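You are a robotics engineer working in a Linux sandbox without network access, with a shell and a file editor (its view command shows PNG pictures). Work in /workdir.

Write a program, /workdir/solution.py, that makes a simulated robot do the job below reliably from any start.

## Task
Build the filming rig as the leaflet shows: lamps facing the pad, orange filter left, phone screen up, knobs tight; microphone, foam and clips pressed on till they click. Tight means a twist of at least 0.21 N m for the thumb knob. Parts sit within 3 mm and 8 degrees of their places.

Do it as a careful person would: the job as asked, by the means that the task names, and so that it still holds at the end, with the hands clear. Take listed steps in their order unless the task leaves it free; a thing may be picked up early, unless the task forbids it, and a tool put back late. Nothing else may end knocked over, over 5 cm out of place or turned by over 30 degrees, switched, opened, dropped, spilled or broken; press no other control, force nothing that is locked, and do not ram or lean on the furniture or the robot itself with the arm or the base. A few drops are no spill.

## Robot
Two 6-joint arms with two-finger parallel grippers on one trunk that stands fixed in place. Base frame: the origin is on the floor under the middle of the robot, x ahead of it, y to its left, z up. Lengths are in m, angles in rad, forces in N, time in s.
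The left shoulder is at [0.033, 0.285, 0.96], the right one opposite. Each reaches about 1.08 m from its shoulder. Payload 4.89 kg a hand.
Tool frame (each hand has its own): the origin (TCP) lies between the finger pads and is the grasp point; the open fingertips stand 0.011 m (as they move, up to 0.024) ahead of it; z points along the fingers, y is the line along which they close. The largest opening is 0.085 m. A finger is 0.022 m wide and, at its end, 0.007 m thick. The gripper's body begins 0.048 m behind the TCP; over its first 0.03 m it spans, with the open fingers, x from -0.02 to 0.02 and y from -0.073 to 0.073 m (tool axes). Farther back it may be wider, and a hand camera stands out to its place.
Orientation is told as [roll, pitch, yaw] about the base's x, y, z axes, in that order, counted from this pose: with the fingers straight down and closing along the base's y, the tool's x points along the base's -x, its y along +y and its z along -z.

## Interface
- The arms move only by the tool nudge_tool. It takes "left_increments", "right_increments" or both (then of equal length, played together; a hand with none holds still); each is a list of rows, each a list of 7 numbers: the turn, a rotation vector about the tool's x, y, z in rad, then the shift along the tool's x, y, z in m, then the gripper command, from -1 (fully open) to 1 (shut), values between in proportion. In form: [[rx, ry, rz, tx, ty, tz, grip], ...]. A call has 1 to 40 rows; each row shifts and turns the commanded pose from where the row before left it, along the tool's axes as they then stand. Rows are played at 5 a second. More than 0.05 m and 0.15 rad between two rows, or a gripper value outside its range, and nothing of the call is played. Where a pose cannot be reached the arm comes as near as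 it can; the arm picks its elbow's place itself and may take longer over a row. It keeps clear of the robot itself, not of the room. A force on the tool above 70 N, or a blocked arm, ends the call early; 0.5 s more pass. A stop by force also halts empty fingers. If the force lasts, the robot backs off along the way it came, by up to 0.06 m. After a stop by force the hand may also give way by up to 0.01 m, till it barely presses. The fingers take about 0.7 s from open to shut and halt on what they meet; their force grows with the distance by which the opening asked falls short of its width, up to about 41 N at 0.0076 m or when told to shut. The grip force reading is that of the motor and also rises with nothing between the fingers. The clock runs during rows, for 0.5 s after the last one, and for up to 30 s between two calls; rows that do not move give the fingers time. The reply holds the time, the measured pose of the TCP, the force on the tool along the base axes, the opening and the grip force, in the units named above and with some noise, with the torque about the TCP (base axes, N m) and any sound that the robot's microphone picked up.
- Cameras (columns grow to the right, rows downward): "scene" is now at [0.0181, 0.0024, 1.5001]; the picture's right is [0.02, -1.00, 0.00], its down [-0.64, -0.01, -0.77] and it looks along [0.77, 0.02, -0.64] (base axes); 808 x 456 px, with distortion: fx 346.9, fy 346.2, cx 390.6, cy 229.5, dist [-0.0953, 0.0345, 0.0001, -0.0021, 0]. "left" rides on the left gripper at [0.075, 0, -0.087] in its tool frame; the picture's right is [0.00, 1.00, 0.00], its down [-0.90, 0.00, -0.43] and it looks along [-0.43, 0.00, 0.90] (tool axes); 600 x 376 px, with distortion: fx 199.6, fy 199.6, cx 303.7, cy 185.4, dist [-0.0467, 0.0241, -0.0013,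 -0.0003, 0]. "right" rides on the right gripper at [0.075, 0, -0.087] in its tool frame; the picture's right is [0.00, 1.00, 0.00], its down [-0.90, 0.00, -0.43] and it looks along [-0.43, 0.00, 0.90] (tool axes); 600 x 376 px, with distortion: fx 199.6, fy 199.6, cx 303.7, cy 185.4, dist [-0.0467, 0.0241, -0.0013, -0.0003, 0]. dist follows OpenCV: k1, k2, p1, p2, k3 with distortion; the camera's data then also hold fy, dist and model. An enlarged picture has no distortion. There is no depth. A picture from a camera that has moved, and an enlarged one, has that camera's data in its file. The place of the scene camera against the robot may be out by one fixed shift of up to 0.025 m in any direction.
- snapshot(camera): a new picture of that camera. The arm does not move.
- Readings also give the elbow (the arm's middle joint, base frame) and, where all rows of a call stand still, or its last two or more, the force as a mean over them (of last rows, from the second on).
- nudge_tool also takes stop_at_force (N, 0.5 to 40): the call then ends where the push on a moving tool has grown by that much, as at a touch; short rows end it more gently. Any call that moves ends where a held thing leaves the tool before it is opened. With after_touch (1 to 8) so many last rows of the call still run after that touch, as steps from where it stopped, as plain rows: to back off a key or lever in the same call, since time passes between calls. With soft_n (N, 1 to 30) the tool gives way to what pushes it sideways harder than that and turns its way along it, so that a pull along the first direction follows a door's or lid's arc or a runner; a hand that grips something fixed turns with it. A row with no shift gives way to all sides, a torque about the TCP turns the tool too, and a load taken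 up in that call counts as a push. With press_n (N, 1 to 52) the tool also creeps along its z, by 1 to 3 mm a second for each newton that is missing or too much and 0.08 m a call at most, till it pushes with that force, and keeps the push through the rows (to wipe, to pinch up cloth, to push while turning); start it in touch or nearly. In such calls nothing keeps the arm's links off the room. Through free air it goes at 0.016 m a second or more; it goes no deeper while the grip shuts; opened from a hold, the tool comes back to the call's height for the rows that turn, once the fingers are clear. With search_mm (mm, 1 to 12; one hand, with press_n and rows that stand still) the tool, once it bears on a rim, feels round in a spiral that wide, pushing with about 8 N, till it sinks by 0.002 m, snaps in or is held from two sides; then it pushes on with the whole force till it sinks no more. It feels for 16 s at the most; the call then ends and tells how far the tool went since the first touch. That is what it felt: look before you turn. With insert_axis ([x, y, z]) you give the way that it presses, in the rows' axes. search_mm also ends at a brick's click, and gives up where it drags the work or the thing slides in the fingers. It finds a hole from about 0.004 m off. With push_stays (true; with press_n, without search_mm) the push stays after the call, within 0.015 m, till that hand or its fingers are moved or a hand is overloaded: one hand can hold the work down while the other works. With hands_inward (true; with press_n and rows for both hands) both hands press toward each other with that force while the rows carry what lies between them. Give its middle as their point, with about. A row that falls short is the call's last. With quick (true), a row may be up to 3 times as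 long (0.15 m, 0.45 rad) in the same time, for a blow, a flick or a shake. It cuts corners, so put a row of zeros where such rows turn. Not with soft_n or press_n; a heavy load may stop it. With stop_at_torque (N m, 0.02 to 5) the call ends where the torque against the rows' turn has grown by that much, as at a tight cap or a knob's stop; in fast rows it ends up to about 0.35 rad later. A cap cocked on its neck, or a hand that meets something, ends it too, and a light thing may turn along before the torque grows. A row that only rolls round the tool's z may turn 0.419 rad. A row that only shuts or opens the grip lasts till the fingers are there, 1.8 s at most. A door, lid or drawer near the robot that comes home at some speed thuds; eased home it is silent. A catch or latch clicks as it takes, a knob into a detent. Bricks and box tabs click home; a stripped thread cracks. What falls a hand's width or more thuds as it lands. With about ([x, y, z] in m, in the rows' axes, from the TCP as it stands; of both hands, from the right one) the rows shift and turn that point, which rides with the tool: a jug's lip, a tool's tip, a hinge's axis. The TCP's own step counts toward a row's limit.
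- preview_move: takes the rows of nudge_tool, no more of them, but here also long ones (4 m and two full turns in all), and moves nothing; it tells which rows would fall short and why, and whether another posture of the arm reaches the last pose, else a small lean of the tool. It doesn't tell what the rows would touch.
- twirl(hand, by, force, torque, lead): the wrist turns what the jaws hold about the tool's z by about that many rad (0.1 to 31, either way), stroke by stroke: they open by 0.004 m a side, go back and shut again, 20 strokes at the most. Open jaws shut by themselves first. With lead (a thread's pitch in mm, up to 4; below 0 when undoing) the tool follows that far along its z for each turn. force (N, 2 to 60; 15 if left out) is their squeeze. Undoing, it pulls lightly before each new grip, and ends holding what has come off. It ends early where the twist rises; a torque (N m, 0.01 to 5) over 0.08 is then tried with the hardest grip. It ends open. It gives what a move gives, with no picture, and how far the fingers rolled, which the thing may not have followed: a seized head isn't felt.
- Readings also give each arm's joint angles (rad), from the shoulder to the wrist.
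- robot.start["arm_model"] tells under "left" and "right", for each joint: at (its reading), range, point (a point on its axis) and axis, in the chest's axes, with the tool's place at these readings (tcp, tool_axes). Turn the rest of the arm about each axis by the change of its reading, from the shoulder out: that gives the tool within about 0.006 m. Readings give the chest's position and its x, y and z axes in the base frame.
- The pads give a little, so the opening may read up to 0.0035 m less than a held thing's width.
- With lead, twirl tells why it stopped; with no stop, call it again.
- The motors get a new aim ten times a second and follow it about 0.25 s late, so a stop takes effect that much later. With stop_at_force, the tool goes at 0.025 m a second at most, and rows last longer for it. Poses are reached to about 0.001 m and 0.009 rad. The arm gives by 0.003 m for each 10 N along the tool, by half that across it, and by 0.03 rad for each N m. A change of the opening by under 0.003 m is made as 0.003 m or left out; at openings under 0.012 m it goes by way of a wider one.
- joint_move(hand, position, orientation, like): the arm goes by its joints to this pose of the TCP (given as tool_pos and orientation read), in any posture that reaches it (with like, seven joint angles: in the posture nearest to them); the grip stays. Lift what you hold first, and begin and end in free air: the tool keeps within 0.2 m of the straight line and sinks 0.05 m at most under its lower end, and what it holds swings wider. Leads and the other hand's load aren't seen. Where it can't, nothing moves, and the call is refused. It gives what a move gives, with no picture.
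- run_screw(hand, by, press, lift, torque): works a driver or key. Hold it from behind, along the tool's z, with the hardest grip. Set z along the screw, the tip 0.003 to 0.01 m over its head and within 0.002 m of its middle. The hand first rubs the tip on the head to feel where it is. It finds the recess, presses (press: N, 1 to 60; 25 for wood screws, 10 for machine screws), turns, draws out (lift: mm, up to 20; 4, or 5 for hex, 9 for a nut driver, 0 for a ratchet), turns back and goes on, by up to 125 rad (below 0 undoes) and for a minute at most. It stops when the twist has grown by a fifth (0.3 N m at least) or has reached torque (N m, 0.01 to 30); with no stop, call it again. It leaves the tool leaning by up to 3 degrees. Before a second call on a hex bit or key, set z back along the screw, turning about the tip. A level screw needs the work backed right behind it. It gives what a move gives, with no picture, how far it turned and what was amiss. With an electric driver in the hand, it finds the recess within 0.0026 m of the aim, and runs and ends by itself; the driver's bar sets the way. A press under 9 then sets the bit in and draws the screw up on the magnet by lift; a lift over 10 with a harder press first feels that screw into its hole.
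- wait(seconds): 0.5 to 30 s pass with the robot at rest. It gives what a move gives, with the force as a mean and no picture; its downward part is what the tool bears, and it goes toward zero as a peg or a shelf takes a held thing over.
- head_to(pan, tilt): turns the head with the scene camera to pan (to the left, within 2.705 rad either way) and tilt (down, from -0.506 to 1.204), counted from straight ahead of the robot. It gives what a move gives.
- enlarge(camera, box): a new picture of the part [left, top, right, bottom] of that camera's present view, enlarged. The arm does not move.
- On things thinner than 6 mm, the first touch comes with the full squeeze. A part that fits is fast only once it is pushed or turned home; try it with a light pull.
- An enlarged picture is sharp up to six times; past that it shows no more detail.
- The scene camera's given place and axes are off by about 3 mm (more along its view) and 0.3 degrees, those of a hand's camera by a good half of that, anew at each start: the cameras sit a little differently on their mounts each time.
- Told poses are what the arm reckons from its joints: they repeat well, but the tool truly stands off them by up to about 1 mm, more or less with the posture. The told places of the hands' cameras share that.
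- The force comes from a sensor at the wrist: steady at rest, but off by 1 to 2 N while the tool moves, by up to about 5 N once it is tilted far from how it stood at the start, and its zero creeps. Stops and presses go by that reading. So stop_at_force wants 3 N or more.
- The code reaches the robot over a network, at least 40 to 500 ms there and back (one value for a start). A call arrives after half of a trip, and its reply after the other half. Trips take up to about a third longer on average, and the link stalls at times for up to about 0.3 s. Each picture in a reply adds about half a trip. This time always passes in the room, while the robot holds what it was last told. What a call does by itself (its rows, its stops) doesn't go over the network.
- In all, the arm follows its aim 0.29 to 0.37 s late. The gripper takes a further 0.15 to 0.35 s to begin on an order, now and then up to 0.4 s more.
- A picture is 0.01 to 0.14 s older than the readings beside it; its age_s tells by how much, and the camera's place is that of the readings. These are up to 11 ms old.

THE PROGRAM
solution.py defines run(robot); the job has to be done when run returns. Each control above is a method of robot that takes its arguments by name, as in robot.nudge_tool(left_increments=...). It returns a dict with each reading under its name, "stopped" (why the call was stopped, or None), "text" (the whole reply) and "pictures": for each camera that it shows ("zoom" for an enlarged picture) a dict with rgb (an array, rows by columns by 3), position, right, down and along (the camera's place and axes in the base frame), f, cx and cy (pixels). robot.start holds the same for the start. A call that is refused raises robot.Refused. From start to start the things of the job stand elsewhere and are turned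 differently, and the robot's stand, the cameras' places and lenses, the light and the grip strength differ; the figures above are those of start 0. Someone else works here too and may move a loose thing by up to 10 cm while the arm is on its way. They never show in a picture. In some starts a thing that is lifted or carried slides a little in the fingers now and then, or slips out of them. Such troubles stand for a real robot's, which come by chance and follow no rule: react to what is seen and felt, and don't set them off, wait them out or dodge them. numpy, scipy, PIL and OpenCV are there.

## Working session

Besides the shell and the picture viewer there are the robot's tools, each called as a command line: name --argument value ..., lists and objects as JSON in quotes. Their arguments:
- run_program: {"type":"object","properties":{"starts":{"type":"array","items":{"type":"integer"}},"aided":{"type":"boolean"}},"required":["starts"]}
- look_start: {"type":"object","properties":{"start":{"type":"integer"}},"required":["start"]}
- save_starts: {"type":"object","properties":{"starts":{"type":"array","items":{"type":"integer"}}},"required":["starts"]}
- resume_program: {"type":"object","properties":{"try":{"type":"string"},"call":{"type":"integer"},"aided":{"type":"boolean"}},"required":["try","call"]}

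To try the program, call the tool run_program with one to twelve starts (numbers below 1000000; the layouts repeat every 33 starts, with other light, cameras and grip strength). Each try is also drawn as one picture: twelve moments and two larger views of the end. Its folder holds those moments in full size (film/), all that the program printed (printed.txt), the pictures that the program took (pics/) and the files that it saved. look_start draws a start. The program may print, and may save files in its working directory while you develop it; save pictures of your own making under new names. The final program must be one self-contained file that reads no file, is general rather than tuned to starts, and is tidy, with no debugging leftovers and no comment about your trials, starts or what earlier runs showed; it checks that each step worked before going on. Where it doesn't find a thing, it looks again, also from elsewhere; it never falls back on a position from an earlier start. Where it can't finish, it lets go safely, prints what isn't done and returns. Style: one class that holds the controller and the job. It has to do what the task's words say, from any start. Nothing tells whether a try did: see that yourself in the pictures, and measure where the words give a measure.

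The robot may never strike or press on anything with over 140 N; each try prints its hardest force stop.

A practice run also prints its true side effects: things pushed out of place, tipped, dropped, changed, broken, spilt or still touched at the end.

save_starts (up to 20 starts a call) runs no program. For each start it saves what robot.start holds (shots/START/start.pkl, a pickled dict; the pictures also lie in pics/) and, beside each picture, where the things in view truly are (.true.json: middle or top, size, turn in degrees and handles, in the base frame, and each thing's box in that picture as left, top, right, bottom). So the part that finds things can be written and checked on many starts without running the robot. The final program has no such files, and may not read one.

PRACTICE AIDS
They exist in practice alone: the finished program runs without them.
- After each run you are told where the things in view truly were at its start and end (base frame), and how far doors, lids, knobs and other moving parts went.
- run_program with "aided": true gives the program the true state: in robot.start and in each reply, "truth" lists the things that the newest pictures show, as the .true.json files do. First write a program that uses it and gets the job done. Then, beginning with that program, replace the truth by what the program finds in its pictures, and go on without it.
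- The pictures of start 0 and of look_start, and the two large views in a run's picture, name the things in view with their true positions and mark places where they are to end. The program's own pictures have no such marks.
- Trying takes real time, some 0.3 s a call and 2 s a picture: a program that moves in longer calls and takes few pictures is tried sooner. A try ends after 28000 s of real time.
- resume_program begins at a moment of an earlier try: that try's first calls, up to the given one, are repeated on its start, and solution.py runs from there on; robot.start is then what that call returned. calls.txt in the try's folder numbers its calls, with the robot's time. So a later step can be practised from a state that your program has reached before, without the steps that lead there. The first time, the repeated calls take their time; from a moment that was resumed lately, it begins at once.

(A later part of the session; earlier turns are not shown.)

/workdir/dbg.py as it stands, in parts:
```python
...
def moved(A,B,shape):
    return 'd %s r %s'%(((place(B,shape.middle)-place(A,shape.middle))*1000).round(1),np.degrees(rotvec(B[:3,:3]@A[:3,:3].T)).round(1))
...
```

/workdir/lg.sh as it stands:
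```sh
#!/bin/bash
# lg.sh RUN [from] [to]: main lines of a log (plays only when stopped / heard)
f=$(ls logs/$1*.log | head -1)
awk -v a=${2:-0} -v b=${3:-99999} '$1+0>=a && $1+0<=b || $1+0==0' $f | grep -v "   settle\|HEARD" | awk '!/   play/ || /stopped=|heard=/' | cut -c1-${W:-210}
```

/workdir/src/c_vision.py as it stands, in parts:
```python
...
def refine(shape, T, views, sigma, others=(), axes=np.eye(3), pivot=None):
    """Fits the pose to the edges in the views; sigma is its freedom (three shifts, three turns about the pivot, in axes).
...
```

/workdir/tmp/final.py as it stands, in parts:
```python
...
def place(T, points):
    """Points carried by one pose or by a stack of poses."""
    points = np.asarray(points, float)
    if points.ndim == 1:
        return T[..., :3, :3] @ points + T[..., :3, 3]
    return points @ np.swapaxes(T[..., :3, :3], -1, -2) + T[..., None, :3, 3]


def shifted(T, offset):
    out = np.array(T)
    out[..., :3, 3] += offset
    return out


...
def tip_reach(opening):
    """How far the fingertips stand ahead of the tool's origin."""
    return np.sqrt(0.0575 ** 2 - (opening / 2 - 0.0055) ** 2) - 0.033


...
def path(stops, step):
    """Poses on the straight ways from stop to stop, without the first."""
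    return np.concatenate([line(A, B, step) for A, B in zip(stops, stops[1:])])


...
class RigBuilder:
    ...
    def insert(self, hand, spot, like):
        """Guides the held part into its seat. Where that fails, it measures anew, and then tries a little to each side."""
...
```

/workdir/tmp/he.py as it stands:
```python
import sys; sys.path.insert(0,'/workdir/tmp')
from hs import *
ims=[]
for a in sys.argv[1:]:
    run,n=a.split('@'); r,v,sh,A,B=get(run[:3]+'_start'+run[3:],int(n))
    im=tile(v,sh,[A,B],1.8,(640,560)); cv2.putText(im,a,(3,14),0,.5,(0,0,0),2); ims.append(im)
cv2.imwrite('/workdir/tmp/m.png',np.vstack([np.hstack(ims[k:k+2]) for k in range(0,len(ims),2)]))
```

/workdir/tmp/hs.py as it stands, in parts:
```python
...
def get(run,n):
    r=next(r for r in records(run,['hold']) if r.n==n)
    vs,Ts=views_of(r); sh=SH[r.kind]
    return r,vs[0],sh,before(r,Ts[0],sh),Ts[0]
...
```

View /workdir/tmp/m.png

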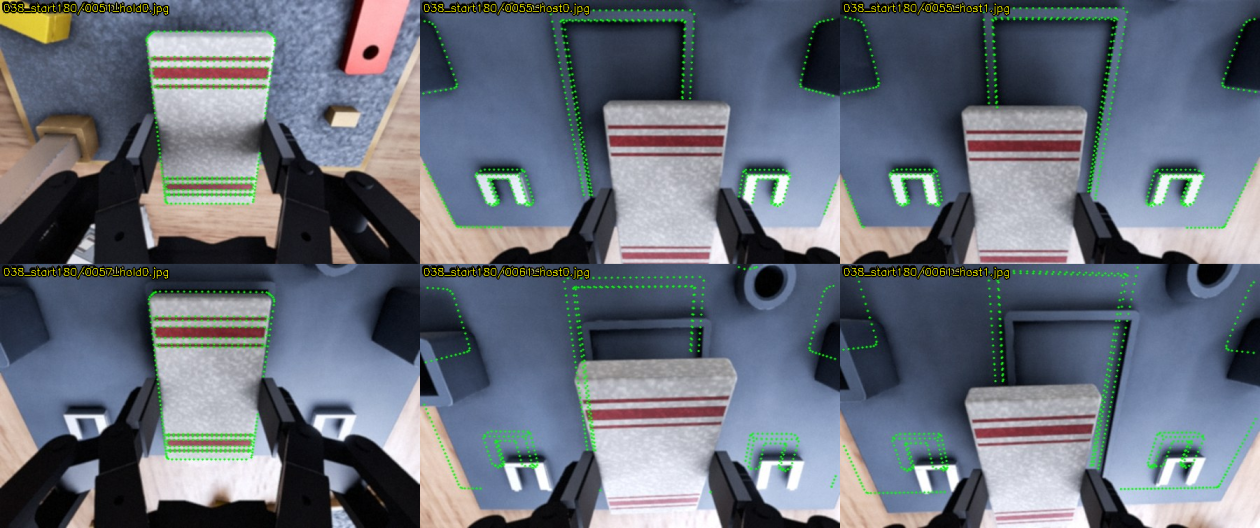

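```bash
cd /workdir && grep -n "HOVER\|^LIFT\|^APPROACH" src/*.py | head -30; cat src/f_kinds.py
```

```text
src/f_kinds.py:6:APPROACH, LIFT, HOVER = 0.045, 0.03, 0.006
src/n_plan.py:60:        leaving, entering, lifted = [0 * Z] + self.way_out(thing), [0 * Z, way / 2, way, way + HOVER * Z], [0 * Z, LIFT * Z]
src/o_act.py:209:        likes = likes[self.suits(hand, seat @ likes, [unit(way) * 1.5 * MM + spot.drop, way, way + HOVER * Z])]
src/o_act.py:218:        T = shifted(seat @ like, way + HOVER * Z)
src/o_act.py:235:            self.travel(hand, shifted(target, way + HOVER * Z) @ inv(hand.hold))
src/o_act.py:239:        goal = shifted(target, way + HOVER * Z) @ inv(hand.hold)
src/o_act.py:253:        hand.retreat, hand.views = [shifted(tool, way), shifted(tool, way + HOVER * Z)], []
src/o_act.py:255:            touched = not self.creep(hand, shifted(hand.aim, -(HOVER + 4 * MM) * Z), 4, MM) and self.reply["stopped"]


# ---------------------------------------------------------------- kinds of parts and ways to hold them

ROUND = 18
APPROACH, LIFT, HOVER = 0.045, 0.03, 0.006
REGRIP = 1.0
CLICKING, FLAT, LOFTY = ("microphone", "foam", "clip"), ("pad", "bridge", "phone"), ("bridge", "phone")
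KNOB_RIM, KNOB_GAP, STROKE_STEP = 12.5 * MM * Z, 0.044, np.radians(7.5)
THREAD, LEAD, TIGHT = 39.0, 0.19 * MM, 0.31


def like_turns(turns):
    return np.array([pose(turn=rot(Z * 2 * np.pi * k / turns)) for k in range(turns)])


def make_grips(shape, axis, width, centres, turns):
    """Tool poses on a part for jaws that close along that axis, for each of its like turns; with what each costs.

    A grip is the better the more of the pads it uses, the deeper it is and the nearer it is to their and the part's middle.
    """
    width *= MM
    tip = tip_reach(width)
    ahead = -Z if axis is not Z else -X
    signs = (1, -1) if turns % 2 or axis is Z else (1,)
    poses = np.array([pose(np.array(centre) * MM + turn @ [aside * MM, 0, overlap * MM - tip], turn)
                      for sign in signs for tilt in np.radians(np.arange(0, 360, 15))
                      for turn in [rot(axis * tilt) @ np.c_[np.cross(sign * axis, ahead), sign * axis, ahead]]
                      for centre in centres for aside in (-6, 0, 6) for overlap in (-1, 0.5, 2, 3.5, 5, 7, 10, 14)])
    pad = np.array([(x * MM, 0, tip - back * MM) for x in range(-9, 10, 3) for back in np.arange(0.5, 30, 1.5)])
    touching = np.all([gap_to(shape, np.eye(4), place(poses, pad + side * (width / 2 - 0.7 * MM) * Y), 0.0, MM) < 0
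                       for side in (-1, 1)], 0)
    count = np.maximum(touching.sum(1), 1)
    lever = np.sum(place(poses, pad) * touching[..., None], 1) / count[:, None] - shape.middle
    columns = ((tip - pad[:, 2]) * touching).reshape(len(poses), 7, -1).max(2)
    depth = columns.sum(1) / np.maximum(np.count_nonzero(columns, 1), 1)
    cost = (2.8 / np.sqrt(count) + 3 * np.exp(-depth / (6 * MM)) + np.linalg.norm(lever * [30, 30, 2], axis=1)
            + 25 * np.abs(touching @ pad[:, 0]) / count)
    poses, cost = poses[count > 5], cost[count > 5]
    balls = hand_balls(min(width + 4 * MM, FULL_OPEN))
    gaps = gap_to(shape, np.eye(4), place(poses, balls[:, :3]), balls[:, 3], 6 * MM)
    free = (gaps[:, :FINGER_BALLS].min(1) > MM) & (gaps[:, FINGER_BALLS:].min(1) > 2 * MM)
    return like_turns(turns)[:, None] @ poses[free], np.full(free.sum(), width), cost[free]


def part_kinds():
    """What there is to know of each kind of part.

    count: how many there are; turns: how many turns about z look alike; tones: what gives it away;
    ups: which sides may lie upward; stands: which of them it can be put down with;
    jaws: the axes, widths and points by which it can be held.
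    """
    def column(*heights):
        return [(0, 0, z) for z in heights]

    def pairs(z, *places):
        return [(s * x, s * y, z) for x, y in places for s in (-1, 1)]

    gel, rails, arms = [(Y, 34.9, column(32, 39, 46))], pairs(3.75, (0, 26.2)), pairs(3.75, (82, 0), (112, 0))
    table = {
        "base": (1, 1, ["slate"], [Z], [], []),
        "bridge": (1, 2, ["red"], [Z, -Z], [Z],
                   [(Y, 62.8, column(4)), (Y, 10.4, rails), (Y, 26, arms),
                    (Z, 7.5, rails[1:] + arms[1::2] + [(82, 7, 3.75), (82, -7, 3.75)])]),
        "phone": (1, 2, ["black"], [Z, -Z], [Z],
                  [(Y, 56, column(4) + pairs(4, (24, 0), (48, 0))), (Z, 9, [(0, 20, 4.5), (50, 20, 4.5), (50, -20, 4.5)])]),
        "pad": (1, 2, ["red"], [Z, -Z], [Z],
                [(X, 58.2, column(7.5) + pairs(7.5, (0, 22), (0, 44))), (Z, 13, [(20, 0, 6.5), (20, 44, 6.5), (-20, 44, 6.5)])]),
        "orange filter": (1, 2, ["orange"], [Z, X], [X], gel),
        "blue filter": (1, 2, ["blue"], [Z, X], [X], gel),
        "upright": (2, 4, [], [Z, X], [X], [(X, 19.7, column(80, 135))]),
        "microphone": (1, ROUND, ["black"], [Z, X], [], [(X, 17.8, column(55))]),
        "clip": (2, 2, ["yellow"], [Z, -Z, X], [Z, X], [(Y, 71, column(10)), (X, 16, column(16)), (Z, 3.8, column(16.1))]),
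        "foam": (1, ROUND, ["red"], [Z, -Z, X, rot(0.4 * Y) @ -Z], [Z, X], [(X, 30, column(15))]),
        "battery": (2, 2, ["green"], [Z, -Z, X, Y], [Z, X, Y],
                    [(X, 10.8, column(19, 32)), (Y, 26.7, column(19, 32)), (Z, 37.8, column(18.9))]),
        "lamp": (2, 1, ["hole", "dark", "yellow"], [Z, -Z, X, -X, Y, -Y], [Z, X],
                 [(Y, 39.7, [(-3, 0, 25), (-3, 0, 38)]), (X, 32.3, [(0.15, -14, 36), (0.15, 14, 36)])]),
        "knob": (2, ROUND, ["hole", "dark"], [Z, -Z, X], [Z, X], [(X, 31.8, column(12.5))]),
    }
    grounds = {"base": [TABLE], "bridge": [TABLE, MAT, MAT + 0.01], "phone": [TABLE, MAT, MAT + 0.008]}
    shapes, kinds = part_shapes(), {}
    for name, (count, turns, tones, ups, stands, jaws) in table.items():
        kind = kinds[name] = Record(name=name, shape=shapes[name], count=count, turns=turns, tones=tones, ups=ups,
                                    stands=stands, grounds=grounds.get(name, [TABLE, MAT]))
        if jaws:
            grips, widths, costs = zip(*[make_grips(kind.shape, *jaw, turns) for jaw in jaws])
            kind.grips, kind.widths = np.concatenate(grips, 1), np.concatenate(widths)
            kind.costs = np.concatenate(costs) - min(map(np.min, costs))
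    return kinds


def leaflet_steps():
    """The leaflet's steps; each is a list of places that may be filled in any order.

    A place has the kind of its part, the place that it is built on, its pose there, and the way from that pose
    to where the part is free. A flat part is held to its full depth, so it has to be let go a little above its seat.
    """
    def spot(name, kind, host, at, way, yaw=0, drop=0):
        return Record(name=name, kind=kind, host=host, at=pose(np.array(at) * MM, rot(Z * yaw)), way=np.array(way) * MM,
                      drop=drop * MM * Z, slack=(5 if kind in CLICKING else 4.5 if drop else 2) * MM,
                      posts=[], part=None, fast=False)

    sides = SIDE.items()
    base = spot("base", "base", None, (0, 0, 0), (0, 0, 0))
    microphone = spot("microphone", "microphone", base, (*RING_AT, 10), (0, 0, 15))
    lamps = [spot(f"{side} lamp", "lamp", base, (s * SHOE_AT[0], SHOE_AT[1], 8.4), (0, -27, 0), np.pi * (s > 0))
             for side, s in sides]
    uprights = [spot(f"{side} upright", "upright", base, (s * SOCKET_AT[0], SOCKET_AT[1], 9.8), (0, 0, 29.7))
                for side, s in sides]
    bridge = spot("bridge", "bridge", base, (0, SOCKET_AT[1], 160), (0, 0, 21.5))
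    bridge.posts = uprights
    return [[base], [spot("pad", "pad", base, (*PAD_AT, 9), (0, 0, 3), drop=1.5)], [microphone],
            [spot("foam", "foam", microphone, (0, 0, 70), (0, 0, 18))], lamps,
            [spot(f"{side} battery", "battery", lamp, (-6, 0, 26), (0, 0, 23)) for side, lamp in zip(SIDE, lamps)],
            [spot(kind, kind, lamp, (12.15, 0, 12), (0, 0, 37)) for kind, lamp in zip(("orange filter", "blue filter"), lamps)],
            uprights, [bridge],
            [spot(f"{side} knob", "knob", upright, (0, 0, 165.2), (0, 0, 7)) for side, upright in zip(SIDE, uprights)],
            [spot("phone", "phone", bridge, (0, 0, 6), (0, 0, 6.3), drop=3.5)],
            [spot(f"{side} clip", "clip", bridge, (40 * s, 0, 3), (0, 0, 12.5)) for side, s in sides]]


def leeway(thing):
    """How far from its seat a part may seem to be and still count as in it; a click tells more than a picture does."""
    return (7 if thing.pressed and thing.kind.name in CLICKING else 2.6) * MM


def part_balls(shape, hold):
    """Small balls on a part's edges and skin, in the frame that the part has this pose in."""
    points = np.vstack([shape.edge[::len(shape.edge) // 70 + 1], shape.skin[::len(shape.skin) // 50 + 1]])
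    return np.c_[place(hold, points), np.zeros(len(points))]


def ease(hand, kind, T, ways):
    """What each grip on a part at that pose costs that hand, as far as reach and tilt tell; the hand must also go these ways."""
    tools = T @ kind.grips
    costs = np.full(tools.shape[:2], np.inf)
    upper = tools[..., 2, 2] < -0.3
    room = np.min([reach_room(hand, shifted(tools[upper], way)) for way in ways], 0)
    tilt = np.arccos(np.clip(-tools[upper][:, 2, 2], -1, 1))
    costs[upper] = np.where(room > 0.002, 0.7 * tilt ** 2 + 0.3 * np.clip(1 - room / 0.025, 0, 1), np.inf)
    return costs + kind.costs / 2


def tipped(shape, T, turn):
    """The pose after a turn, given as a rotation vector, about the lowest corner; of several, the one that it tips toward."""
    corners = place(T, shape.corners)
    return moved_by(T, np.r_[0 * Z, turn], corners[(corners @ (0.1 * np.cross(turn, Z) - Z)).argmax()])


def upper_end(kind, T):
    """No cost for the grips near the top of a leaning part, which can then sink past the hand; else no end of it."""
    return np.where((T @ kind.grips)[..., 2, 3] > place(T, kind.shape.corners)[:, 2].max() - 0.015, 0, np.inf)


def headroom(kind, T):
    """No cost for the grips that keep the hand above the ground that a part at that pose lies on; else no end of it."""
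    tools, ground = T @ kind.grips, min(place(T, kind.shape.corners)[:, 2].min(), MAT)
    costs = np.zeros(tools.shape[:2])
    for width in np.unique(kind.widths):
        balls, rows = hand_balls(width), tools[:, kind.widths == width, 2]
        lowest = (rows[..., :3] @ balls[:, :3].T - balls[:, 3]).min(-1) + rows[..., 3]
        costs[:, kind.widths == width] = np.where(lowest > ground + 0.9 * MM, 0, np.inf)
    return costs


def cheapest(costs, extra, goals):
    """The cheapest chain of moves from state 0 to one of so many states after it, given the costs by hand, state and grip.

    Gives its cost and its moves as (hand, grip, from, to).
    """
    left = np.full(len(extra), np.inf)
    left[1:goals + 1] = extra[1:goals + 1]
    for _ in range(3):
        held = (costs + left[:, None]).min(1)
        left = np.minimum(left, (costs + held[:, None]).min((0, 2)) + extra)
    moves, state = [], 0
    while not 0 < state <= goals and left[0] < np.inf:
        hand, grip = np.unravel_index((costs[:, state] + (costs + left[:, None]).min(1)).argmin(), costs[:, 0].shape)
        moves.append((hand, grip, state, (costs[hand, :, grip] + left).argmin()))
        state = moves[-1][3]
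    return left[0], moves
```

```bash
cd /workdir && sed -n 1,260p src/m_class.py
```

```text
# ---------------------------------------------------------------- the robot and its job

ON_TABLE = [0.004, 0.004, 0.0005, 0.001, 0.001, 0.02]
PARKED = {name: pose((0.4, -0.365 * side, 1.16), DOWN) for name, side in SIDE.items()}
TRAY_NEAR = {name: np.array([0.83, 0.06 - 0.305 * side, TABLE]) for name, side in SIDE.items()}
OVERHEAD = {name: pose((0.65, -0.2 * side, 1.15), DOWN) for name, side in SIDE.items()}


class RigBuilder:
    """Controls the robot and does the job."""

    def __init__(self, robot):
        self.robot, self.reply = robot, robot.start
        self.kinds, self.models = part_kinds(), fixture_shapes()
        self.things = [Record(kind=kind, shape=kind.shape, pose=None, support=0.0, host=None, hint=None, misses=[], pressed=False)
                       for kind in self.kinds.values() for _ in range(kind.count)]
        self.fixtures, self.decoys, self.hands = [], [], {}
        self.wall, self.steps, self.base = 0.65, leaflet_steps(), None
        self.clicks, self.surveys, self.mishaps, self.stale = 0, 0, 0, True
        for name in SIDE:
            hand = self.hands[name] = Record(name=name, gap=FULL_OPEN, load=None, views=[], retreat=[],
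                                             lens=robot.start["pictures"][name], mount=CAMERA, calibrated=False)
            hand.aim = self.measured(hand)

    def trouble(self, reason, look=True):
        """The error to raise where a step did not work out; look tells whether things may now lie otherwise than thought."""
        self.stale |= look
        return RuntimeError(reason)

    # ------------------------------------------------------------ moving

    def reading(self, hand, name):
        return np.array(self.reply[f"{hand.name}_{name}"], float)

    def measured(self, hand):
        turn = Rotation.from_euler("xyz", self.reading(hand, "orientation")).as_matrix()
        return pose(self.reading(hand, "tool_pos"), turn @ DOWN)

    def play(self, hand, poses, rest=2, **options):
        """Sends the hand through the poses and lets it come to rest. Tells whether it went all the way.

        The robot takes rows to four decimals, so each row makes up for the rounding of those before it.
        """
        chain, rows = [hand.aim], []
        for T in poses:
            step = inv(chain[-1]) @ T
            rows.append(np.r_[rotvec(step[:3, :3]), step[:3, 3]].round(4))
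            chain.append(chain[-1] @ pose(rows[-1][3:], rot(rows[-1][:3])))
        rows = np.c_[rows + [np.zeros(6)] * rest, np.full(len(rows) + rest, 1 - 2 * hand.gap / FULL_OPEN)]
        for chunk in np.array_split(rows, -(-len(rows) // 40)):
            self.reply = self.robot.nudge_tool(**{hand.name + "_increments": chunk.tolist()}, **options)
            self.clicks += any(sound in str(self.reply.get("heard")) for sound in ("click", "snap"))
            log("   play", hand.name, len(chunk), options, brief(self, hand, chain[-1]))  #D
            stop = self.reply["stopped"] or ("out of reach" if "out of reach" in self.reply["text"] else "")
            if stop:
                break
        here = self.measured(hand)
        if "as far along as the tool got" in stop:
            way = path(chain[:1] + chain, 0.1 * MM)
            hand.aim = way[np.linalg.norm(inv(here) @ way - np.eye(4), axis=1).dot([0.05, 0.05, 0.05, 1]).argmin()]
        else:
            hand.aim = here if stop or "press_n" in options else chain[-1]
        if "left the tool" in stop and hand.load and len(poses):
            self.play(hand, [], 5)
            self.check_grip(hand)
            raise self.trouble("it slipped in the fingers", look=False)
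        return not stop and np.linalg.norm(here[:3, 3] - chain[-1][:3, 3]) < 4 * MM

    def reckon(self, hand):
        """In free air, takes up what the aim has strayed from the arm beyond the arm's own scatter."""
        here = self.measured(hand)
        shift, turn = here[:3, 3] - hand.aim[:3, 3], rotvec(here[:3, :3] @ hand.aim[:3, :3].T)
        hand.aim = pose(here[:3, 3] - np.clip(shift, -0.4 * MM, 0.4 * MM), rot(-np.clip(turn, -0.004, 0.004)) @ here[:3, :3])

    def settle(self, hand, goal, back, tip=0 * Z, within=0.2 * MM):
        """Brings the given point of the tool exactly onto the line that leads back from a near goal.

        Each move ends a little off in a way of its own, so it is repeated till one ends well.
        """
        self.play(hand, line(hand.aim, goal, 0.004), 3)
        self.reckon(hand)
        for number in range(10):
            miss = place(self.measured(hand), tip) - place(goal, tip)
            miss -= unit(back) * (miss @ unit(back))
            log("   settle", 1000 * miss)  #D
            if np.linalg.norm(miss) < within * (1 + 0.1 * number):
                break
            hand.aim = shifted(hand.aim, miss * (0.4 if number else 0.2))
            self.play(hand, [shifted(goal, 1.2 * MM * (unit(back) - unit(miss))), goal], 3)

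    def creep(self, hand, goal, force, step):
        """Goes straight to the goal in steps of that length, but stops at a touch. Tells whether it got there."""
        return self.play(hand, line(hand.aim, goal, step), stop_at_force=force)

    def set_gap(self, hand, gap):
        hand.gap = float(np.clip(gap, 0, FULL_OPEN))
        self.play(hand, [], 1)

    def opening(self, hand):
        return float(np.clip(self.reading(hand, "opening"), 0, FULL_OPEN))

    def obstacles(self, without=None):
        return [thing for thing in self.things + self.fixtures
                if thing is not without and thing.pose is not None and not self.holder(thing)]

    def loose(self):
        return [thing for thing in self.things[1:] if thing.host is None]

    def clearance(self, hand, poses, balls, obstacles=None, far=0.03, passing=False):
        """For each pose, how near the arm and the balls that ride on its tool come to anything, counted up to far.

        In passing, and after mishaps, the arm may use some of the berth that is given to the wall.
        """
        wall = self.wall + 0.03 * passing + 0.012 * min(self.mishaps, 3)
        links = arm_at(hand.name, joints_of(hand.name, poses)[0])[1]
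        points = np.concatenate([place(poses, balls[:, :3]), links], 1)
        radii = np.r_[balls[:, 3], np.full(links.shape[1], LINK_RADIUS)]
        gaps = np.minimum((np.minimum(points[..., 2] - TABLE, wall - points[..., 1]) - radii).min(1), far)
        lows, highs = (points - radii[:, None]).min(1) - far, (points + radii[:, None]).max(1) + far
        for thing in [self.idle_arm(hand)] + (self.obstacles() if obstacles is None else obstacles):
            corners = place(thing.pose, thing.shape.corners)
            near = (lows < corners.max(0)).all(1) & (highs > corners.min(0)).all(1) & (gaps > -0.005)
            gaps[near] = np.minimum(gaps[near], gap_to(thing.shape, thing.pose, points[near], radii, far).min(1))
        return gaps

    def idle_arm(self, hand):
        """The room that the other arm takes up while it waits."""
        return Record(shape=self.models["arm"], pose=shifted(PARKED[hand.name], -2 * PARKED[hand.name][1, 3] * Y))

    def outline(self, hand):
        """Balls that cover the hand as it is now, with what it holds."""
        balls = hand_balls(self.opening(hand))
        return np.vstack([balls, part_balls(hand.load.shape, hand.hold)]) if hand.load else balls

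    def route(self, hand, goal):
        """A way to the goal that backs out if need be, rises, swings over all things and sinks; None if there is none."""
        balls = self.outline(hand)

        def room(poses):
            return self.clearance(hand, poses, balls, passing=True)

        def ramps(T):
            least = min(room(T[None])[0] - 1.5 * MM, 10 * MM)
            outs = [-back * T[:3, 2] for back in (0, 0.07, 0.14)]
            outs += [far * rot(way * np.pi / 4 * Z) @ X for far in (0.03, 0.07) for way in range(8)]
            for out, height in product(outs, (0, 0.03, 0.07, 0.12, 0.18, 0.26)):
                stops = [T] + [shifted(T, out)] * int(out.any())
                stops += [raised(hand.name, stops[-1], height)] * (height > 0)
                poses = np.concatenate([T[None]] + [line(A, B, 0.025) for A, B in zip(stops, stops[1:])])
                gaps = room(poses)
                if gaps.min() >= least and gaps[-1] > 0.018 and not (out.any() and reach_room(hand.name, poses).min() < 0):
                    yield np.linalg.norm(out) + height, poses
                    if height > 0.2:
                        return

        if np.abs(inv(hand.aim) @ goal - np.eye(4)).max() < 0.2:
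            straight = np.concatenate([hand.aim[None], line(hand.aim, goal, 0.005)])
            gaps = room(straight)
            if gaps.min() > min(gaps[0], gaps[-1], 8 * MM) - MM and reach_room(hand.name, straight).min() > 0:
                return line(hand.aim, goal, 0.015)
        pairs = sorted(product(ramps(hand.aim), ramps(goal)), key=lambda pair: pair[0][0] + pair[1][0])
        for stops, ((_, up), (_, down)) in product(([], [OVERHEAD[hand.name]]), pairs):
            stops = [up[-1], *stops, down[-1]]
            across = np.concatenate([up[-1:]] + [swing(hand.name, A, B) for A, B in zip(stops, stops[1:])])
            if (place(across, balls[:, :3])[..., 2] - balls[:, 3]).min() > TABLE + 0.065 and room(across).min() > 0.018:
                return np.concatenate([up[1:], across[1:], down[::-1][1:]])
        return None

    def clear_way(self, hand):
        """Takes the other hand out of this one's way."""
        for other in self.hands.values():
            if other is not hand and np.linalg.norm(other.aim[:3, 3] - PARKED[other.name][:3, 3]) > 0.02:
                self.follow(other, PARKED[other.name])

    def travel(self, hand, goal):
        """Takes the hand to the goal through free air."""
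        self.clear_way(hand)
        self.follow(hand, goal)

    def follow(self, hand, goal):
        way = self.route(hand, goal)
        if way is None:
            raise self.trouble("no free way for the arm", look=False)
        self.play(hand, way)
        if self.reply["stopped"] or np.linalg.norm(self.measured(hand)[:3, 3] - goal[:3, 3]) > 0.015:
            raise self.trouble("the arm was held up on its way")
        self.reckon(hand)

    # ------------------------------------------------------------ looking

    def blockers(self, hand, tool, past_load=True):
        """What is in the way of the hand's camera: fingers, palm and the held part."""
        gap = self.opening(hand)
        found = [(self.models["finger"], tool @ pose((0, side * gap / 2, tip_reach(gap)), rot(Z * np.pi * (side < 0))))
                 for side in (-1, 1)] + [(self.models["palm"], tool)]
        return found + [(hand.load.shape, tool @ hand.hold)] if past_load and hand.load else found

    def window(self, hand, tool, point, radius):
        """The middle and half the size of the part of the camera's picture that shows the surroundings of a point."""
        lens = hand.lens
        seen = place(inv(tool @ hand.mount), point)
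        ray = seen[:2] / seen[2]
        middle = lens["f"] * ray * (1 + lens["dist"][0] * (ray @ ray) + lens["dist"][1] * (ray @ ray) ** 2)
        size = np.array(lens["rgb"].shape[1::-1])
        half = size / 2 * np.clip(2 * lens["f"] * radius / seen[2] / size[1], 0.167, 1)
        return np.clip(middle + [lens["cx"], lens["cy"]], half, size - half), half

    def imagine(self, hand, tool, point, radius):
        """The view, without its picture, that shoot would give from that pose of the tool."""
        lens, (middle, half) = hand.lens, self.window(hand, tool, point, radius)
        zoom = len(lens["rgb"]) / 2 / half[1]
        return Record(rgb=lens["rgb"], pose=tool @ hand.mount, f=zoom * lens["f"], blockers=self.blockers(hand, tool),
                      centre=zoom * ([lens["cx"], lens["cy"]] - middle + half))

    def shoot(self, hand, point, radius, past_load=True):
        """An enlarged picture of the surroundings of a point, placed by the same readings that the hand is steered by."""
        middle, half = self.window(hand, hand.aim, point, radius)
        picture = self.robot.enlarge(camera=hand.name, box=np.r_[middle - half, middle + half].tolist())["pictures"]["zoom"]
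        tool = self.measured(hand)
        view = make_view(picture, tool @ hand.mount, self.blockers(hand, tool, past_load)); view.tool = tool; log("  told", 1000 * (told_pose(picture) - tool @ CAMERA)[:3, 3], np.degrees(rotvec(told_pose(picture)[:3, :3] @ (tool @ CAMERA)[:3, :3].T))); return view  #D
        return make_view(picture, tool @ hand.mount, self.blockers(hand, tool, past_load))

    def calibrate(self, hand):
        """Finds how the hand's camera really sits, from where it sees the open fingertips."""
        view = self.shoot(hand, place(hand.aim, -0.002 * Z), 0.04)
        view.blockers = []
        T, support = refine(self.models["fingertips"], self.measured(hand), [view], [0.0025] * 3 + [0.004] * 3)
        log("calibrate", hand.name, support, 1000 * (inv(T) @ view.pose - hand.mount)[:3, 3])  #D
        if support > 0.6:
            hand.mount = inv(T) @ view.pose
        return support > 0.6

    def veiled(self, thing, eyes):
        """For each of these places of a camera, the share of the part that other things hide."""
        marks = place(thing.pose, thing.shape.skin[::len(thing.shape.skin) // 16 + 1])
        return np.mean([np.any([hidden(shape, place(inv(T), eyes), place(inv(T), mark)) for shape, T in self.others(thing)], 0)
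                        for mark in marks], 0)

    def vantages(self, hand, point, distance, sight, thing=None, upright=0.0):
        """Tool poses from which the camera sees the point along about that sight, and most of the thing, best first.

        With upright the picture's long side is kept across the table.
        """
        leans = [rot(np.radians(lean) * rot(Z * np.radians(way)) @ X)
                 for lean in (0, 10, 20, 30, 40, 50) for way in (range(0, 360, 30) if lean else [0])]
        ray = hand.mount[:3, :3] @ unit(np.array([0, -0.33, 1]))
        spins = rot(np.radians(np.arange(0, 360, 20))[:, None] * Z) @ DOWN @ turn_onto(ray, Z)
        poses = np.tile(np.eye(4), (len(leans) * len(spins), 1, 1))
        poses[:, :3, :3] = (np.array(leans)[:, None] @ spins).reshape(-1, 3, 3)
        sights = poses[:, :3, :3] @ ray
        poses[:, :3, 3] = point - distance * sights - poses[:, :3, :3] @ hand.mount[:3, 3]
        journey = np.abs(joints_of(hand.name, poses)[0] - joints_of(hand.name, hand.aim)[0]).max(1)
        cost = angle(sights, sight) + 0.1 * journey + upright * np.abs(poses[:, 0, 1])
        if thing is not None:
            cost += 1.5 * np.repeat(self.veiled(thing, point - distance * sights[::len(spins)]), len(spins))
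        order = np.argsort(cost)
        poses = poses[order[reach_room(hand.name, poses[order]) > 0.005]]
        for batch in np.array_split(poses, len(poses) // 40 + 1):
```

```bash
cd /workdir && export OMP_NUM_THREADS=1 PYTHONPATH=.:$PYTHONPATH; cat tmp/hs.py | head -40; grep -n "PAD_AT\|\"pad\"" src/b_shapes.py; sed -n '/def part_shapes/,/^def fixture/p' src/b_shapes.py | head -70; W=220 ./lg.sh 038_start180 96 112
```

```text
import sys; sys.path.insert(0,'/workdir/tmp')
from rec import *
def before(r,T,shape):
    m=re.search(r'd \[(.*?)\] r \[(.*?)\]',r.line); d,w=[np.array(x.split(),float) for x in m.groups()]
    R=rot(-np.radians(w))@T[:3,:3]
    return pose(place(T,shape.middle)-d*MM-R@shape.middle,R)
def get(run,n):
    r=next(r for r in records(run,['hold']) if r.n==n)
    vs,Ts=views_of(r); sh=SH[r.kind]
    return r,vs[0],sh,before(r,Ts[0],sh),Ts[0]
def tile(view,sh,Ts,scale=2.5,size=(640,300),at=None):
    c=project(view,place(Ts[0],sh.middle if at is None else at))[0]
    M=np.array([[scale,0,size[0]/2-scale*c[0]],[0,scale,size[1]/2-scale*c[1]]])
    im=cv2.warpAffine(np.ascontiguousarray(view.rgb[...,::-1]),M,size,flags=cv2.INTER_CUBIC)
    for T,col in zip(Ts,((255,0,0),(0,0,255),(0,200,0))):
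        for p in project(view,place(T,sh.edge[visible_edges(sh,T,view)]))[0]:
            u,v=M@[p[0],p[1],1]; cv2.circle(im,(int(u*8),int(v*8)),10,col,-1,cv2.LINE_AA,3)
    return im
if __name__=='__main__':
    ims=[]
    for a in sys.argv[1:]:
        run,n=a.split('@'); r,v,sh,A,B=get(run[:3]+'_start'+run[3:],int(n))
        im=tile(v,sh,[A,B],3.2,(640,330),np.array([0,0.018,0.012])*(1 if A[1,1]>0 else [1,-1,1])); cv2.putText(im,a,(3,14),0,.5,(0,0,0),2); ims.append(im)
    cv2.imwrite('/workdir/tmp/m.png',np.vstack([np.hstack(ims[k:k+2]) for k in range(0,len(ims),2)]))
9:PAD_AT, RING_AT, SHOE_AT, SOCKET_AT = (0, -10), (55, 64.3), (85, -50), (110, 30)
20:                 box(both(29.85), span(PAD_AT[1] + 56.1 * s, PAD_AT[1] + 59.9 * s), (8, 12), "slate"),
49:        "pad": make_shape([box(both(29.1), both(55.2), (0, 13), "white", 2.5, True)],
def part_shapes():
    """The parts, each with z up as it stands in the rig and its origin under its middle."""
    sides = (-1, 1)
    base = [box(both(134.8), both(84.9), (0, 8), "slate", 2), lathe([(11, 8), (11, 25)], "slate", RING_AT)]
    base_marks = [disc(7.8, 25, Z, "slate", RING_AT), disc(6.4, 23.6, Z, "hole", RING_AT)]
    for s in sides:
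        shoe, socket = SHOE_AT[0] * s, SOCKET_AT[0] * s
        base += [box(span(29.85 * s, 33.85 * s), (-69.9, 49.9), (8, 12), "slate"),
                 box(both(29.85), span(PAD_AT[1] + 56.1 * s, PAD_AT[1] + 59.9 * s), (8, 12), "slate"),
                 box((socket - 15.85, socket + 15.85), (14.15, 45.85), (8, 39.5), "slate", 3),
                 box((shoe - 13.55, shoe + 13.55), (-39.8, -36.7), (8, 14.7), "steel")]
        base_marks.append(panel((socket - 10.3, socket + 10.3), (19.7, 40.3), 39, Z, "hole"))
        for t in sides:
            base += [box(span(shoe + 10.5 * t, shoe + 13.55 * t), (-62.2, -39.8), (8, 12.5), "steel"),
                     box(span(shoe + 6.75 * t, shoe + 13.55 * t), (-59.2, -39.8), (12.5, 14.7), "steel")]

    lamp = [box((-16, 10), both(19.85), (9.2, 49), "dark", 2), box(both(6), both(6), (3.1, 9.2), "dark"),
            box(both(10), both(10), (0, 3.1), "steel", 2), box((10, 16.3), both(19.85), (9.2, 12), "dark")]
    lamp += [box((10, 16.3), span(18.1 * s, 19.85 * s), (12, 49), "dark") for s in sides]
    lamp += [box((14.3, 16.3), span(15.1 * s, 18.1 * s), (12, 46), "dark") for s in sides]
    lamp_marks = [panel((-12.1, 0.05), both(14), 49, Z, "hole"), panel(10, both(15.2), (14.7, 46.3), X, "white")]

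    bridge = [box(span(56 * s, 65 * s), both(31.4), (0, 7.5), "red") for s in sides]
    for s in sides:
        bridge += [box(span(65 * s, 124.4 * s), both(13), (0, 7.5), "red", 3),
                   box(both(56), span(21 * s, 31.4 * s), (0, 7.5), "red"),
                   box(span(63.2 * s, 65.9 * s), both(31.4), (7.5, 12.3), "red")]
        for t in sides:
            bridge += [box(span(18.1 * s, 63.2 * s), span(28.7 * t, 31.4 * t), (7.5, 12.3), "red"),
                       box(span(31 * s, 49 * s), span(31.4 * t, 35.9 * t), (0, 3.3), "red")]
    bridge_marks = [disc(4.6, z, n, "hole", (SOCKET_AT[0] * s, 0)) for s in sides for z, n in ((7.5, Z), (0, -Z))]

    def gel(tone):
        return make_shape([box(both(1.55), both(17.45), (0, 42.6), tone), box(both(1.55), both(17.45), (42.6, 52), "black")])

    return {
        "base": make_shape(base, base_marks, 3),
        "pad": make_shape([box(both(29.1), both(55.2), (0, 13), "white", 2.5, True)],
                          [panel(both(27), span(a * s, b * s), 13, Z, "red")
                           for s in sides for a, b in ((30.1, 31.8), (35, 40.9), (44, 45.9))], 3),
        "microphone": make_shape([lathe([(5, 0), (6, 1), (6, 15)], "steel"), lathe([(8.9, 15), (8.9, 70)], "black"),
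                                  lathe([(7.1, 70), (7.1, 85.8), (5.4, 87.6)], "steel")]),
        "foam": make_shape([lathe([(15, 0), (15, 24), (12, 30), (6, 34)], "red")],
                           [disc(9, 0, -Z, "red"), disc(7.2, 1.5, -Z, "hole")]),
        "lamp": make_shape(lamp, lamp_marks),
        "battery": make_shape([box(both(5.4), both(13.35), (0, 31.2), "white"),
                               box(both(5.4), both(13.35), (31.2, 37.8), "green")]),
        "orange filter": gel("orange"),
        "blue filter": gel("blue"),
        "upright": make_shape([box(both(9.85), both(9.85), (0, 149.7), "steel"),
                               lathe([(4, 149.7), (4, 170.6), (3, 171.6)], "steel")], pitch=3),
        "bridge": make_shape(bridge, bridge_marks, 3),
        "knob": make_shape([lathe([(8, 0), (8, 6.5)], "dark"), lathe([(15.9, 6.5), (15.9, 18.5)], "dark")],
                           [disc(4.2, 18.5, Z, "hole")]),
        "phone": make_shape([box(both(62.5), both(28), (0, 9), "steel", 2.5, True)],
                            [panel(both(59.8), both(25.6), 9, Z, "black")], 3),
        "clip": make_shape([box(both(8), both(35.5), (14.2, 18), "yellow")]
                           + [box(both(8), span(32.3 * s, 35.5 * s), (0, 14.2), "yellow") for s in sides]),
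    }


def fixture_shapes():
   0     0 ==== checkpoint base real 13 cpu 7 MB 187
  97   251   told [-0.7  -0.85 -0.26] [ 0.06  0.01 -0.02]
  97   251 base 0.90 d [-0.3 -0.3 -0.1] r [-0.  0. -0.] at [789. 155. 760.] up [-0.  0.  1.] low 740.1
  97   251   recheck bridge 0.80 0.64 d [ 0.8 -1.2 -0.1] r [-0.3 -0.1 -0.1]
  97   251   recheck phone 0.81 0.69 d [ 0.2 -0.4 -0.1] r [ 0.1  0.1 -0. ]
  97   251   recheck orange filter 0.91 0.44 d [ 1.4 -1.2 -0. ] r [ 0.3  0.2 -0.1]
  97   251   recheck blue filter 0.78 0.43 d [ 2.8 -1.1  0.1] r [ 0.1  0.2 -0.3]
  97   251   recheck upright 0.82 0.50 d [ 0.9 -0.4 -0. ] r [ 0.2  0.5 -0.1]
  97   251   recheck upright 0.89 0.52 d [ 1.6 -0.6 -0.1] r [-0.1 -0.1  0.5]
  97   251   recheck microphone 0.81 0.42 d [ 0.7 -0.6  0. ] r [0.1 0.5 0. ]
  97   251   recheck clip 0.97 0.95 d [-0.  -0.1  0.2] r [-0.1  0.   0.2]
  97   251   recheck clip 0.95 0.86 d [0.3 0.2 0. ] r [0.  0.1 0.3]
  97   251   recheck foam 1.00 1.00 d [-0.1  0.1 -0.1] r [ 0.  -0.1 -0. ]
  97   251   recheck battery 0.89 0.70 d [-0.4 -0.2 -0. ] r [-0.1  0.1  0.2]
  97   251   recheck battery 0.83 0.62 d [ 0.1 -0.1 -0. ] r [-0.3 -0.2  0.2]
  97   251   recheck lamp 0.87 0.62 d [-0.1 -0.5 -0.1] r [-0.2  0.  -0. ]
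  97   251   recheck lamp 0.85 0.65 d [ 0.1 -0.4 -0.2] r [-0.1 -0.   0.2]
  97   251   recheck knob 0.88 0.62 d [ 0.1 -0.2 -0. ] r [-0.1 -0.   0. ]
  97   251   recheck knob 0.81 0.64 d [-0.6  0.1  0.1] r [ 0. -0. -0.]
  97   251   shares [0.91 0.36] [0.91 0.36]
  97   251 stock orange filter at [739. 432. 774.] up [ 0. -0.  1.] low 748.0 d [0. 0. 0.] r [0. 0. 0.]
  97   251   shares [0.9  0.43] [0.9  0.43]
  97   251 stock blue filter at [ 758. -140.  774.] up [ 0. -0.  1.] low 748.0 d [0. 0. 0.] r [0. 0. 0.]
  97   251   shares [0.88 0.43] [0.88 0.43]
  97   251 stock microphone at [ 909. -236.  792.] up [0. 0. 1.] low 748.0 d [0. 0. 0.] r [0. 0. 0.]
  98   251   told [-0.7  -0.75 -0.16] [ 0.05  0.01 -0.02]
  98   251 hold [0.95 0.53 0.6  0.57 0.94 0.95 0.8 ] d [ 2.8 -0.6  1.3] r [ 2.1 14.5 -1.3] open 58.5 4 SLID
 100   264   told [-0.55 -0.44 -0.18] [ 0.    0.03 -0.03]
 102   266   told [-0.75 -0.34 -0.18] [ 0.01  0.05 -0.06]
 102   266   peek spread 0.38
 102   266 host base 2 support 0.79 d [-0.16  0.1   0.54] r [-0.01  0.06  0.04] lean [0.05 0.01]
 104   268   told [-0.73 -0.62 -0.08] [-0.01 -0.05 -0.08]
 104   268 hold [0.93 0.93] d [ 0.1  0.1 -0.1] r [ 0.4 -0.   0. ] open 58.5 4 
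 110   281    play left 16 {'stop_at_force': 6} miss [0.5 0.1 8.4] [-0.1 -0.  -0. ] F [ 0.3 -0.7  1.5] open 58.5 stopped=stopped in row 11 (left hand): FORCE
 110   281 IN short 0.4 off [-0.5 -0.   0.4] r [ 0.1  0.  -0. ] F [ 0.3 -0.7  1.5]
```

```bash
cd /workdir && export OMP_NUM_THREADS=1 PYTHONPATH=.:$PYTHONPATH; python tmp/he.py 038180@51 038180@57; cat tmp/rec.py
```

```text
"""recorded overlay views with their kinds"""
import sys; sys.path.insert(0,'/workdir')
from dev import *
import re
SH=part_shapes(); FX=fixture_shapes()
def kind_of(s):
    for k in sorted(SH,key=len,reverse=True):
        if k in s: return k
def records(run,tags):
    out=[]; held=None; hand=None
    for l in open(f'/workdir/logs/{run}.log'):
        m=re.match(r'\s*(\d+)\s+\d+ +(\w+) (.*)',l)
        if not m: continue
        n,tag,rest=int(m[1]),m[2],m[3]
        if tag=='PLAN': held=kind_of(rest[:16])
        if tag=='play': hand=rest.split()[0]
        t={'RESULT':'result'}.get(tag,tag)
        if t in tags:
            f=f'/workdir/runs/{run}/ov/{n:04d}_{t}.pkl'
            k='base' if t=='base' else held if t=='hold' else kind_of(rest[:16])
            if os.path.exists(f): out.append(Record(n=n,tag=t,kind=k,held=held,file=f,hand=hand,line=rest,run=run))
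    return out
def views_of(r):
    vs,Ts=pickle.load(open(r.file,'rb')); out=[]
    for v in vs:
        bl=list(zip([FX['finger'],FX['finger'],FX['palm'],SH.get(r.held)],v['blockers']))
        w=make_view(dict(rgb=cv2.imdecode(v['rgb'],1),f=v['f'],cx=v['centre'][0]+.5,cy=v['centre'][1]+.5),v['pose'],bl); w.tool=v['tool']; out.append(w)
    return out,Ts
```

View /workdir/tmp/m.png

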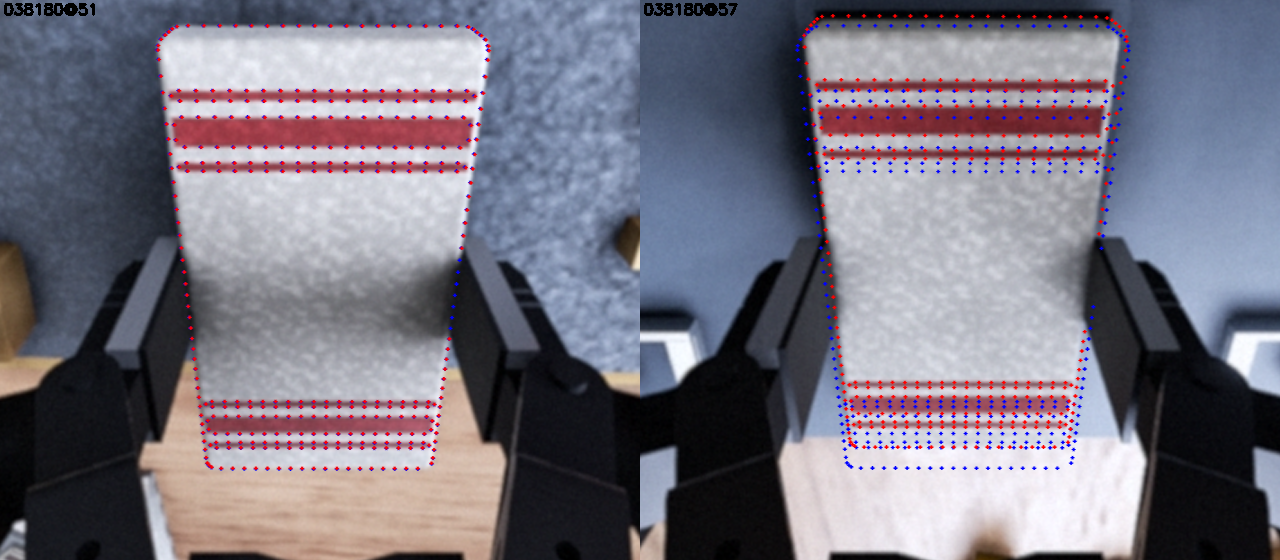

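```bash
cd /workdir && export OMP_NUM_THREADS=1 PYTHONPATH=.:$PYTHONPATH; sed -n '/^def refine/,/^def /p' src/c_vision.py src/e_find.py | head -90; cat > tmp/t9.py <<'E'
import sys; sys.path.insert(0,'/workdir/tmp')
from hs import *
r,v,sh,A,B=get('038_start180',57)
pads=(tip_reach(0.058)-0.006)*Z
for name,T in (('A',A),('B',B),('B+4',shifted(B,0.004*Z)),('A+8',shifted(A,0.008*Z))):
    for k in range(3):
        T,s=refine(sh,T,[v],[0.0015,0.0005,0.0015,0.03,0.04,0.02],pivot=place(inv(T),pads))
        print(name,k,'%.2f'%s,moved(A,T,sh))
E
python tmp/t9.py
```

```text
def refine(shape, T, views, sigma, others=(), axes=np.eye(3), pivot=None):
    """Fits the pose to the edges in the views; sigma is its freedom (three shifts, three turns about the pivot, in axes).

    Gives the pose and the share of the model's edges that the pictures confirm.
    """
    prior, pivot = T, shape.middle if pivot is None else pivot
    spread = np.kron(np.eye(2), axes) * sigma
    stiffness = np.linalg.inv(spread @ spread.T)
    for number, reach in enumerate((3 * max(sigma[:3]), 1.2 * MM, 0.7 * MM, 0.5 * MM)):
        profiles = [p for view in views for p in edge_profiles(shape, T, view, reach, others)]
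        if sum(len(p.points) for p in profiles) < 8:
            return T, 0.0
        if not number:
            T = moved_by(T, vote(profiles, place(T, pivot), spread), place(T, pivot))
            continue
        for p in profiles:
            picks = (p.strength * np.exp(-0.7 * (p.offset / np.maximum(reach, 2 * p.grain[:, None])) ** 2)).argmax(1)
            p.offset, p.strength = (values[np.arange(len(picks)), picks] for values in (p.offset, p.strength))
        points, normals, grain, weight, strength, offset = map(np.concatenate, zip(*[vars(p).values() for p in profiles]))
        middle, noise, move = place(T, pivot), np.hypot(0.15 * MM, 0.5 * grain), np.zeros(6)
        J = np.c_[normals, np.cross(points - middle, normals)]
        drift = np.r_[middle - place(prior, pivot), rotvec(T[:3, :3] @ prior[:3, :3].T)]
        for _ in range(4):
            trust = weight * strength / (1 + ((offset - J @ move) / np.maximum(0.4 * reach, noise)) ** 2) ** 2 / (4 * noise) ** 2
            move = np.linalg.solve(J.T @ (J * trust[:, None]) + stiffness, J.T @ (trust * offset) - stiffness @ drift)
        T = moved_by(T, move, middle)
    return T, np.sum(weight * strength * (np.abs(offset - J @ move) < 3 * noise)) / weight.sum()


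def insight(shape, T, view, others, pivot):
A 0 0.84 d [ 2.8 -0.1  2. ] r [0.1 2.6 0.1]
A 1 0.96 d [0.5 0.  5.4] r [-0.2  0.4 -0.2]
A 2 0.97 d [0.1 0.1 6. ] r [-0.2  0.  -0.2]
B 0 0.98 d [0.1 0.1 5.9] r [-0.1  0.1 -0.2]
B 1 0.97 d [0.  0.1 6. ] r [-0.2 -0.  -0.2]
B 2 0.97 d [0.  0.1 6. ] r [-0.2 -0.  -0.2]
B+4 0 0.97 d [-0.   0.1  6.2] r [-0.  -0.1 -0.2]
B+4 1 0.97 d [0.  0.1 6.1] r [-0.2 -0.  -0.2]
B+4 2 0.97 d [0.  0.1 6. ] r [-0.2 -0.  -0.2]
A+8 0 0.97 d [-0.   0.1  6.2] r [-0.2 -0.1 -0.2]
A+8 1 0.97 d [0.  0.1 6.1] r [-0.2 -0.  -0.2]
A+8 2 0.97 d [0.  0.1 6. ] r [-0.3 -0.  -0.2]
```

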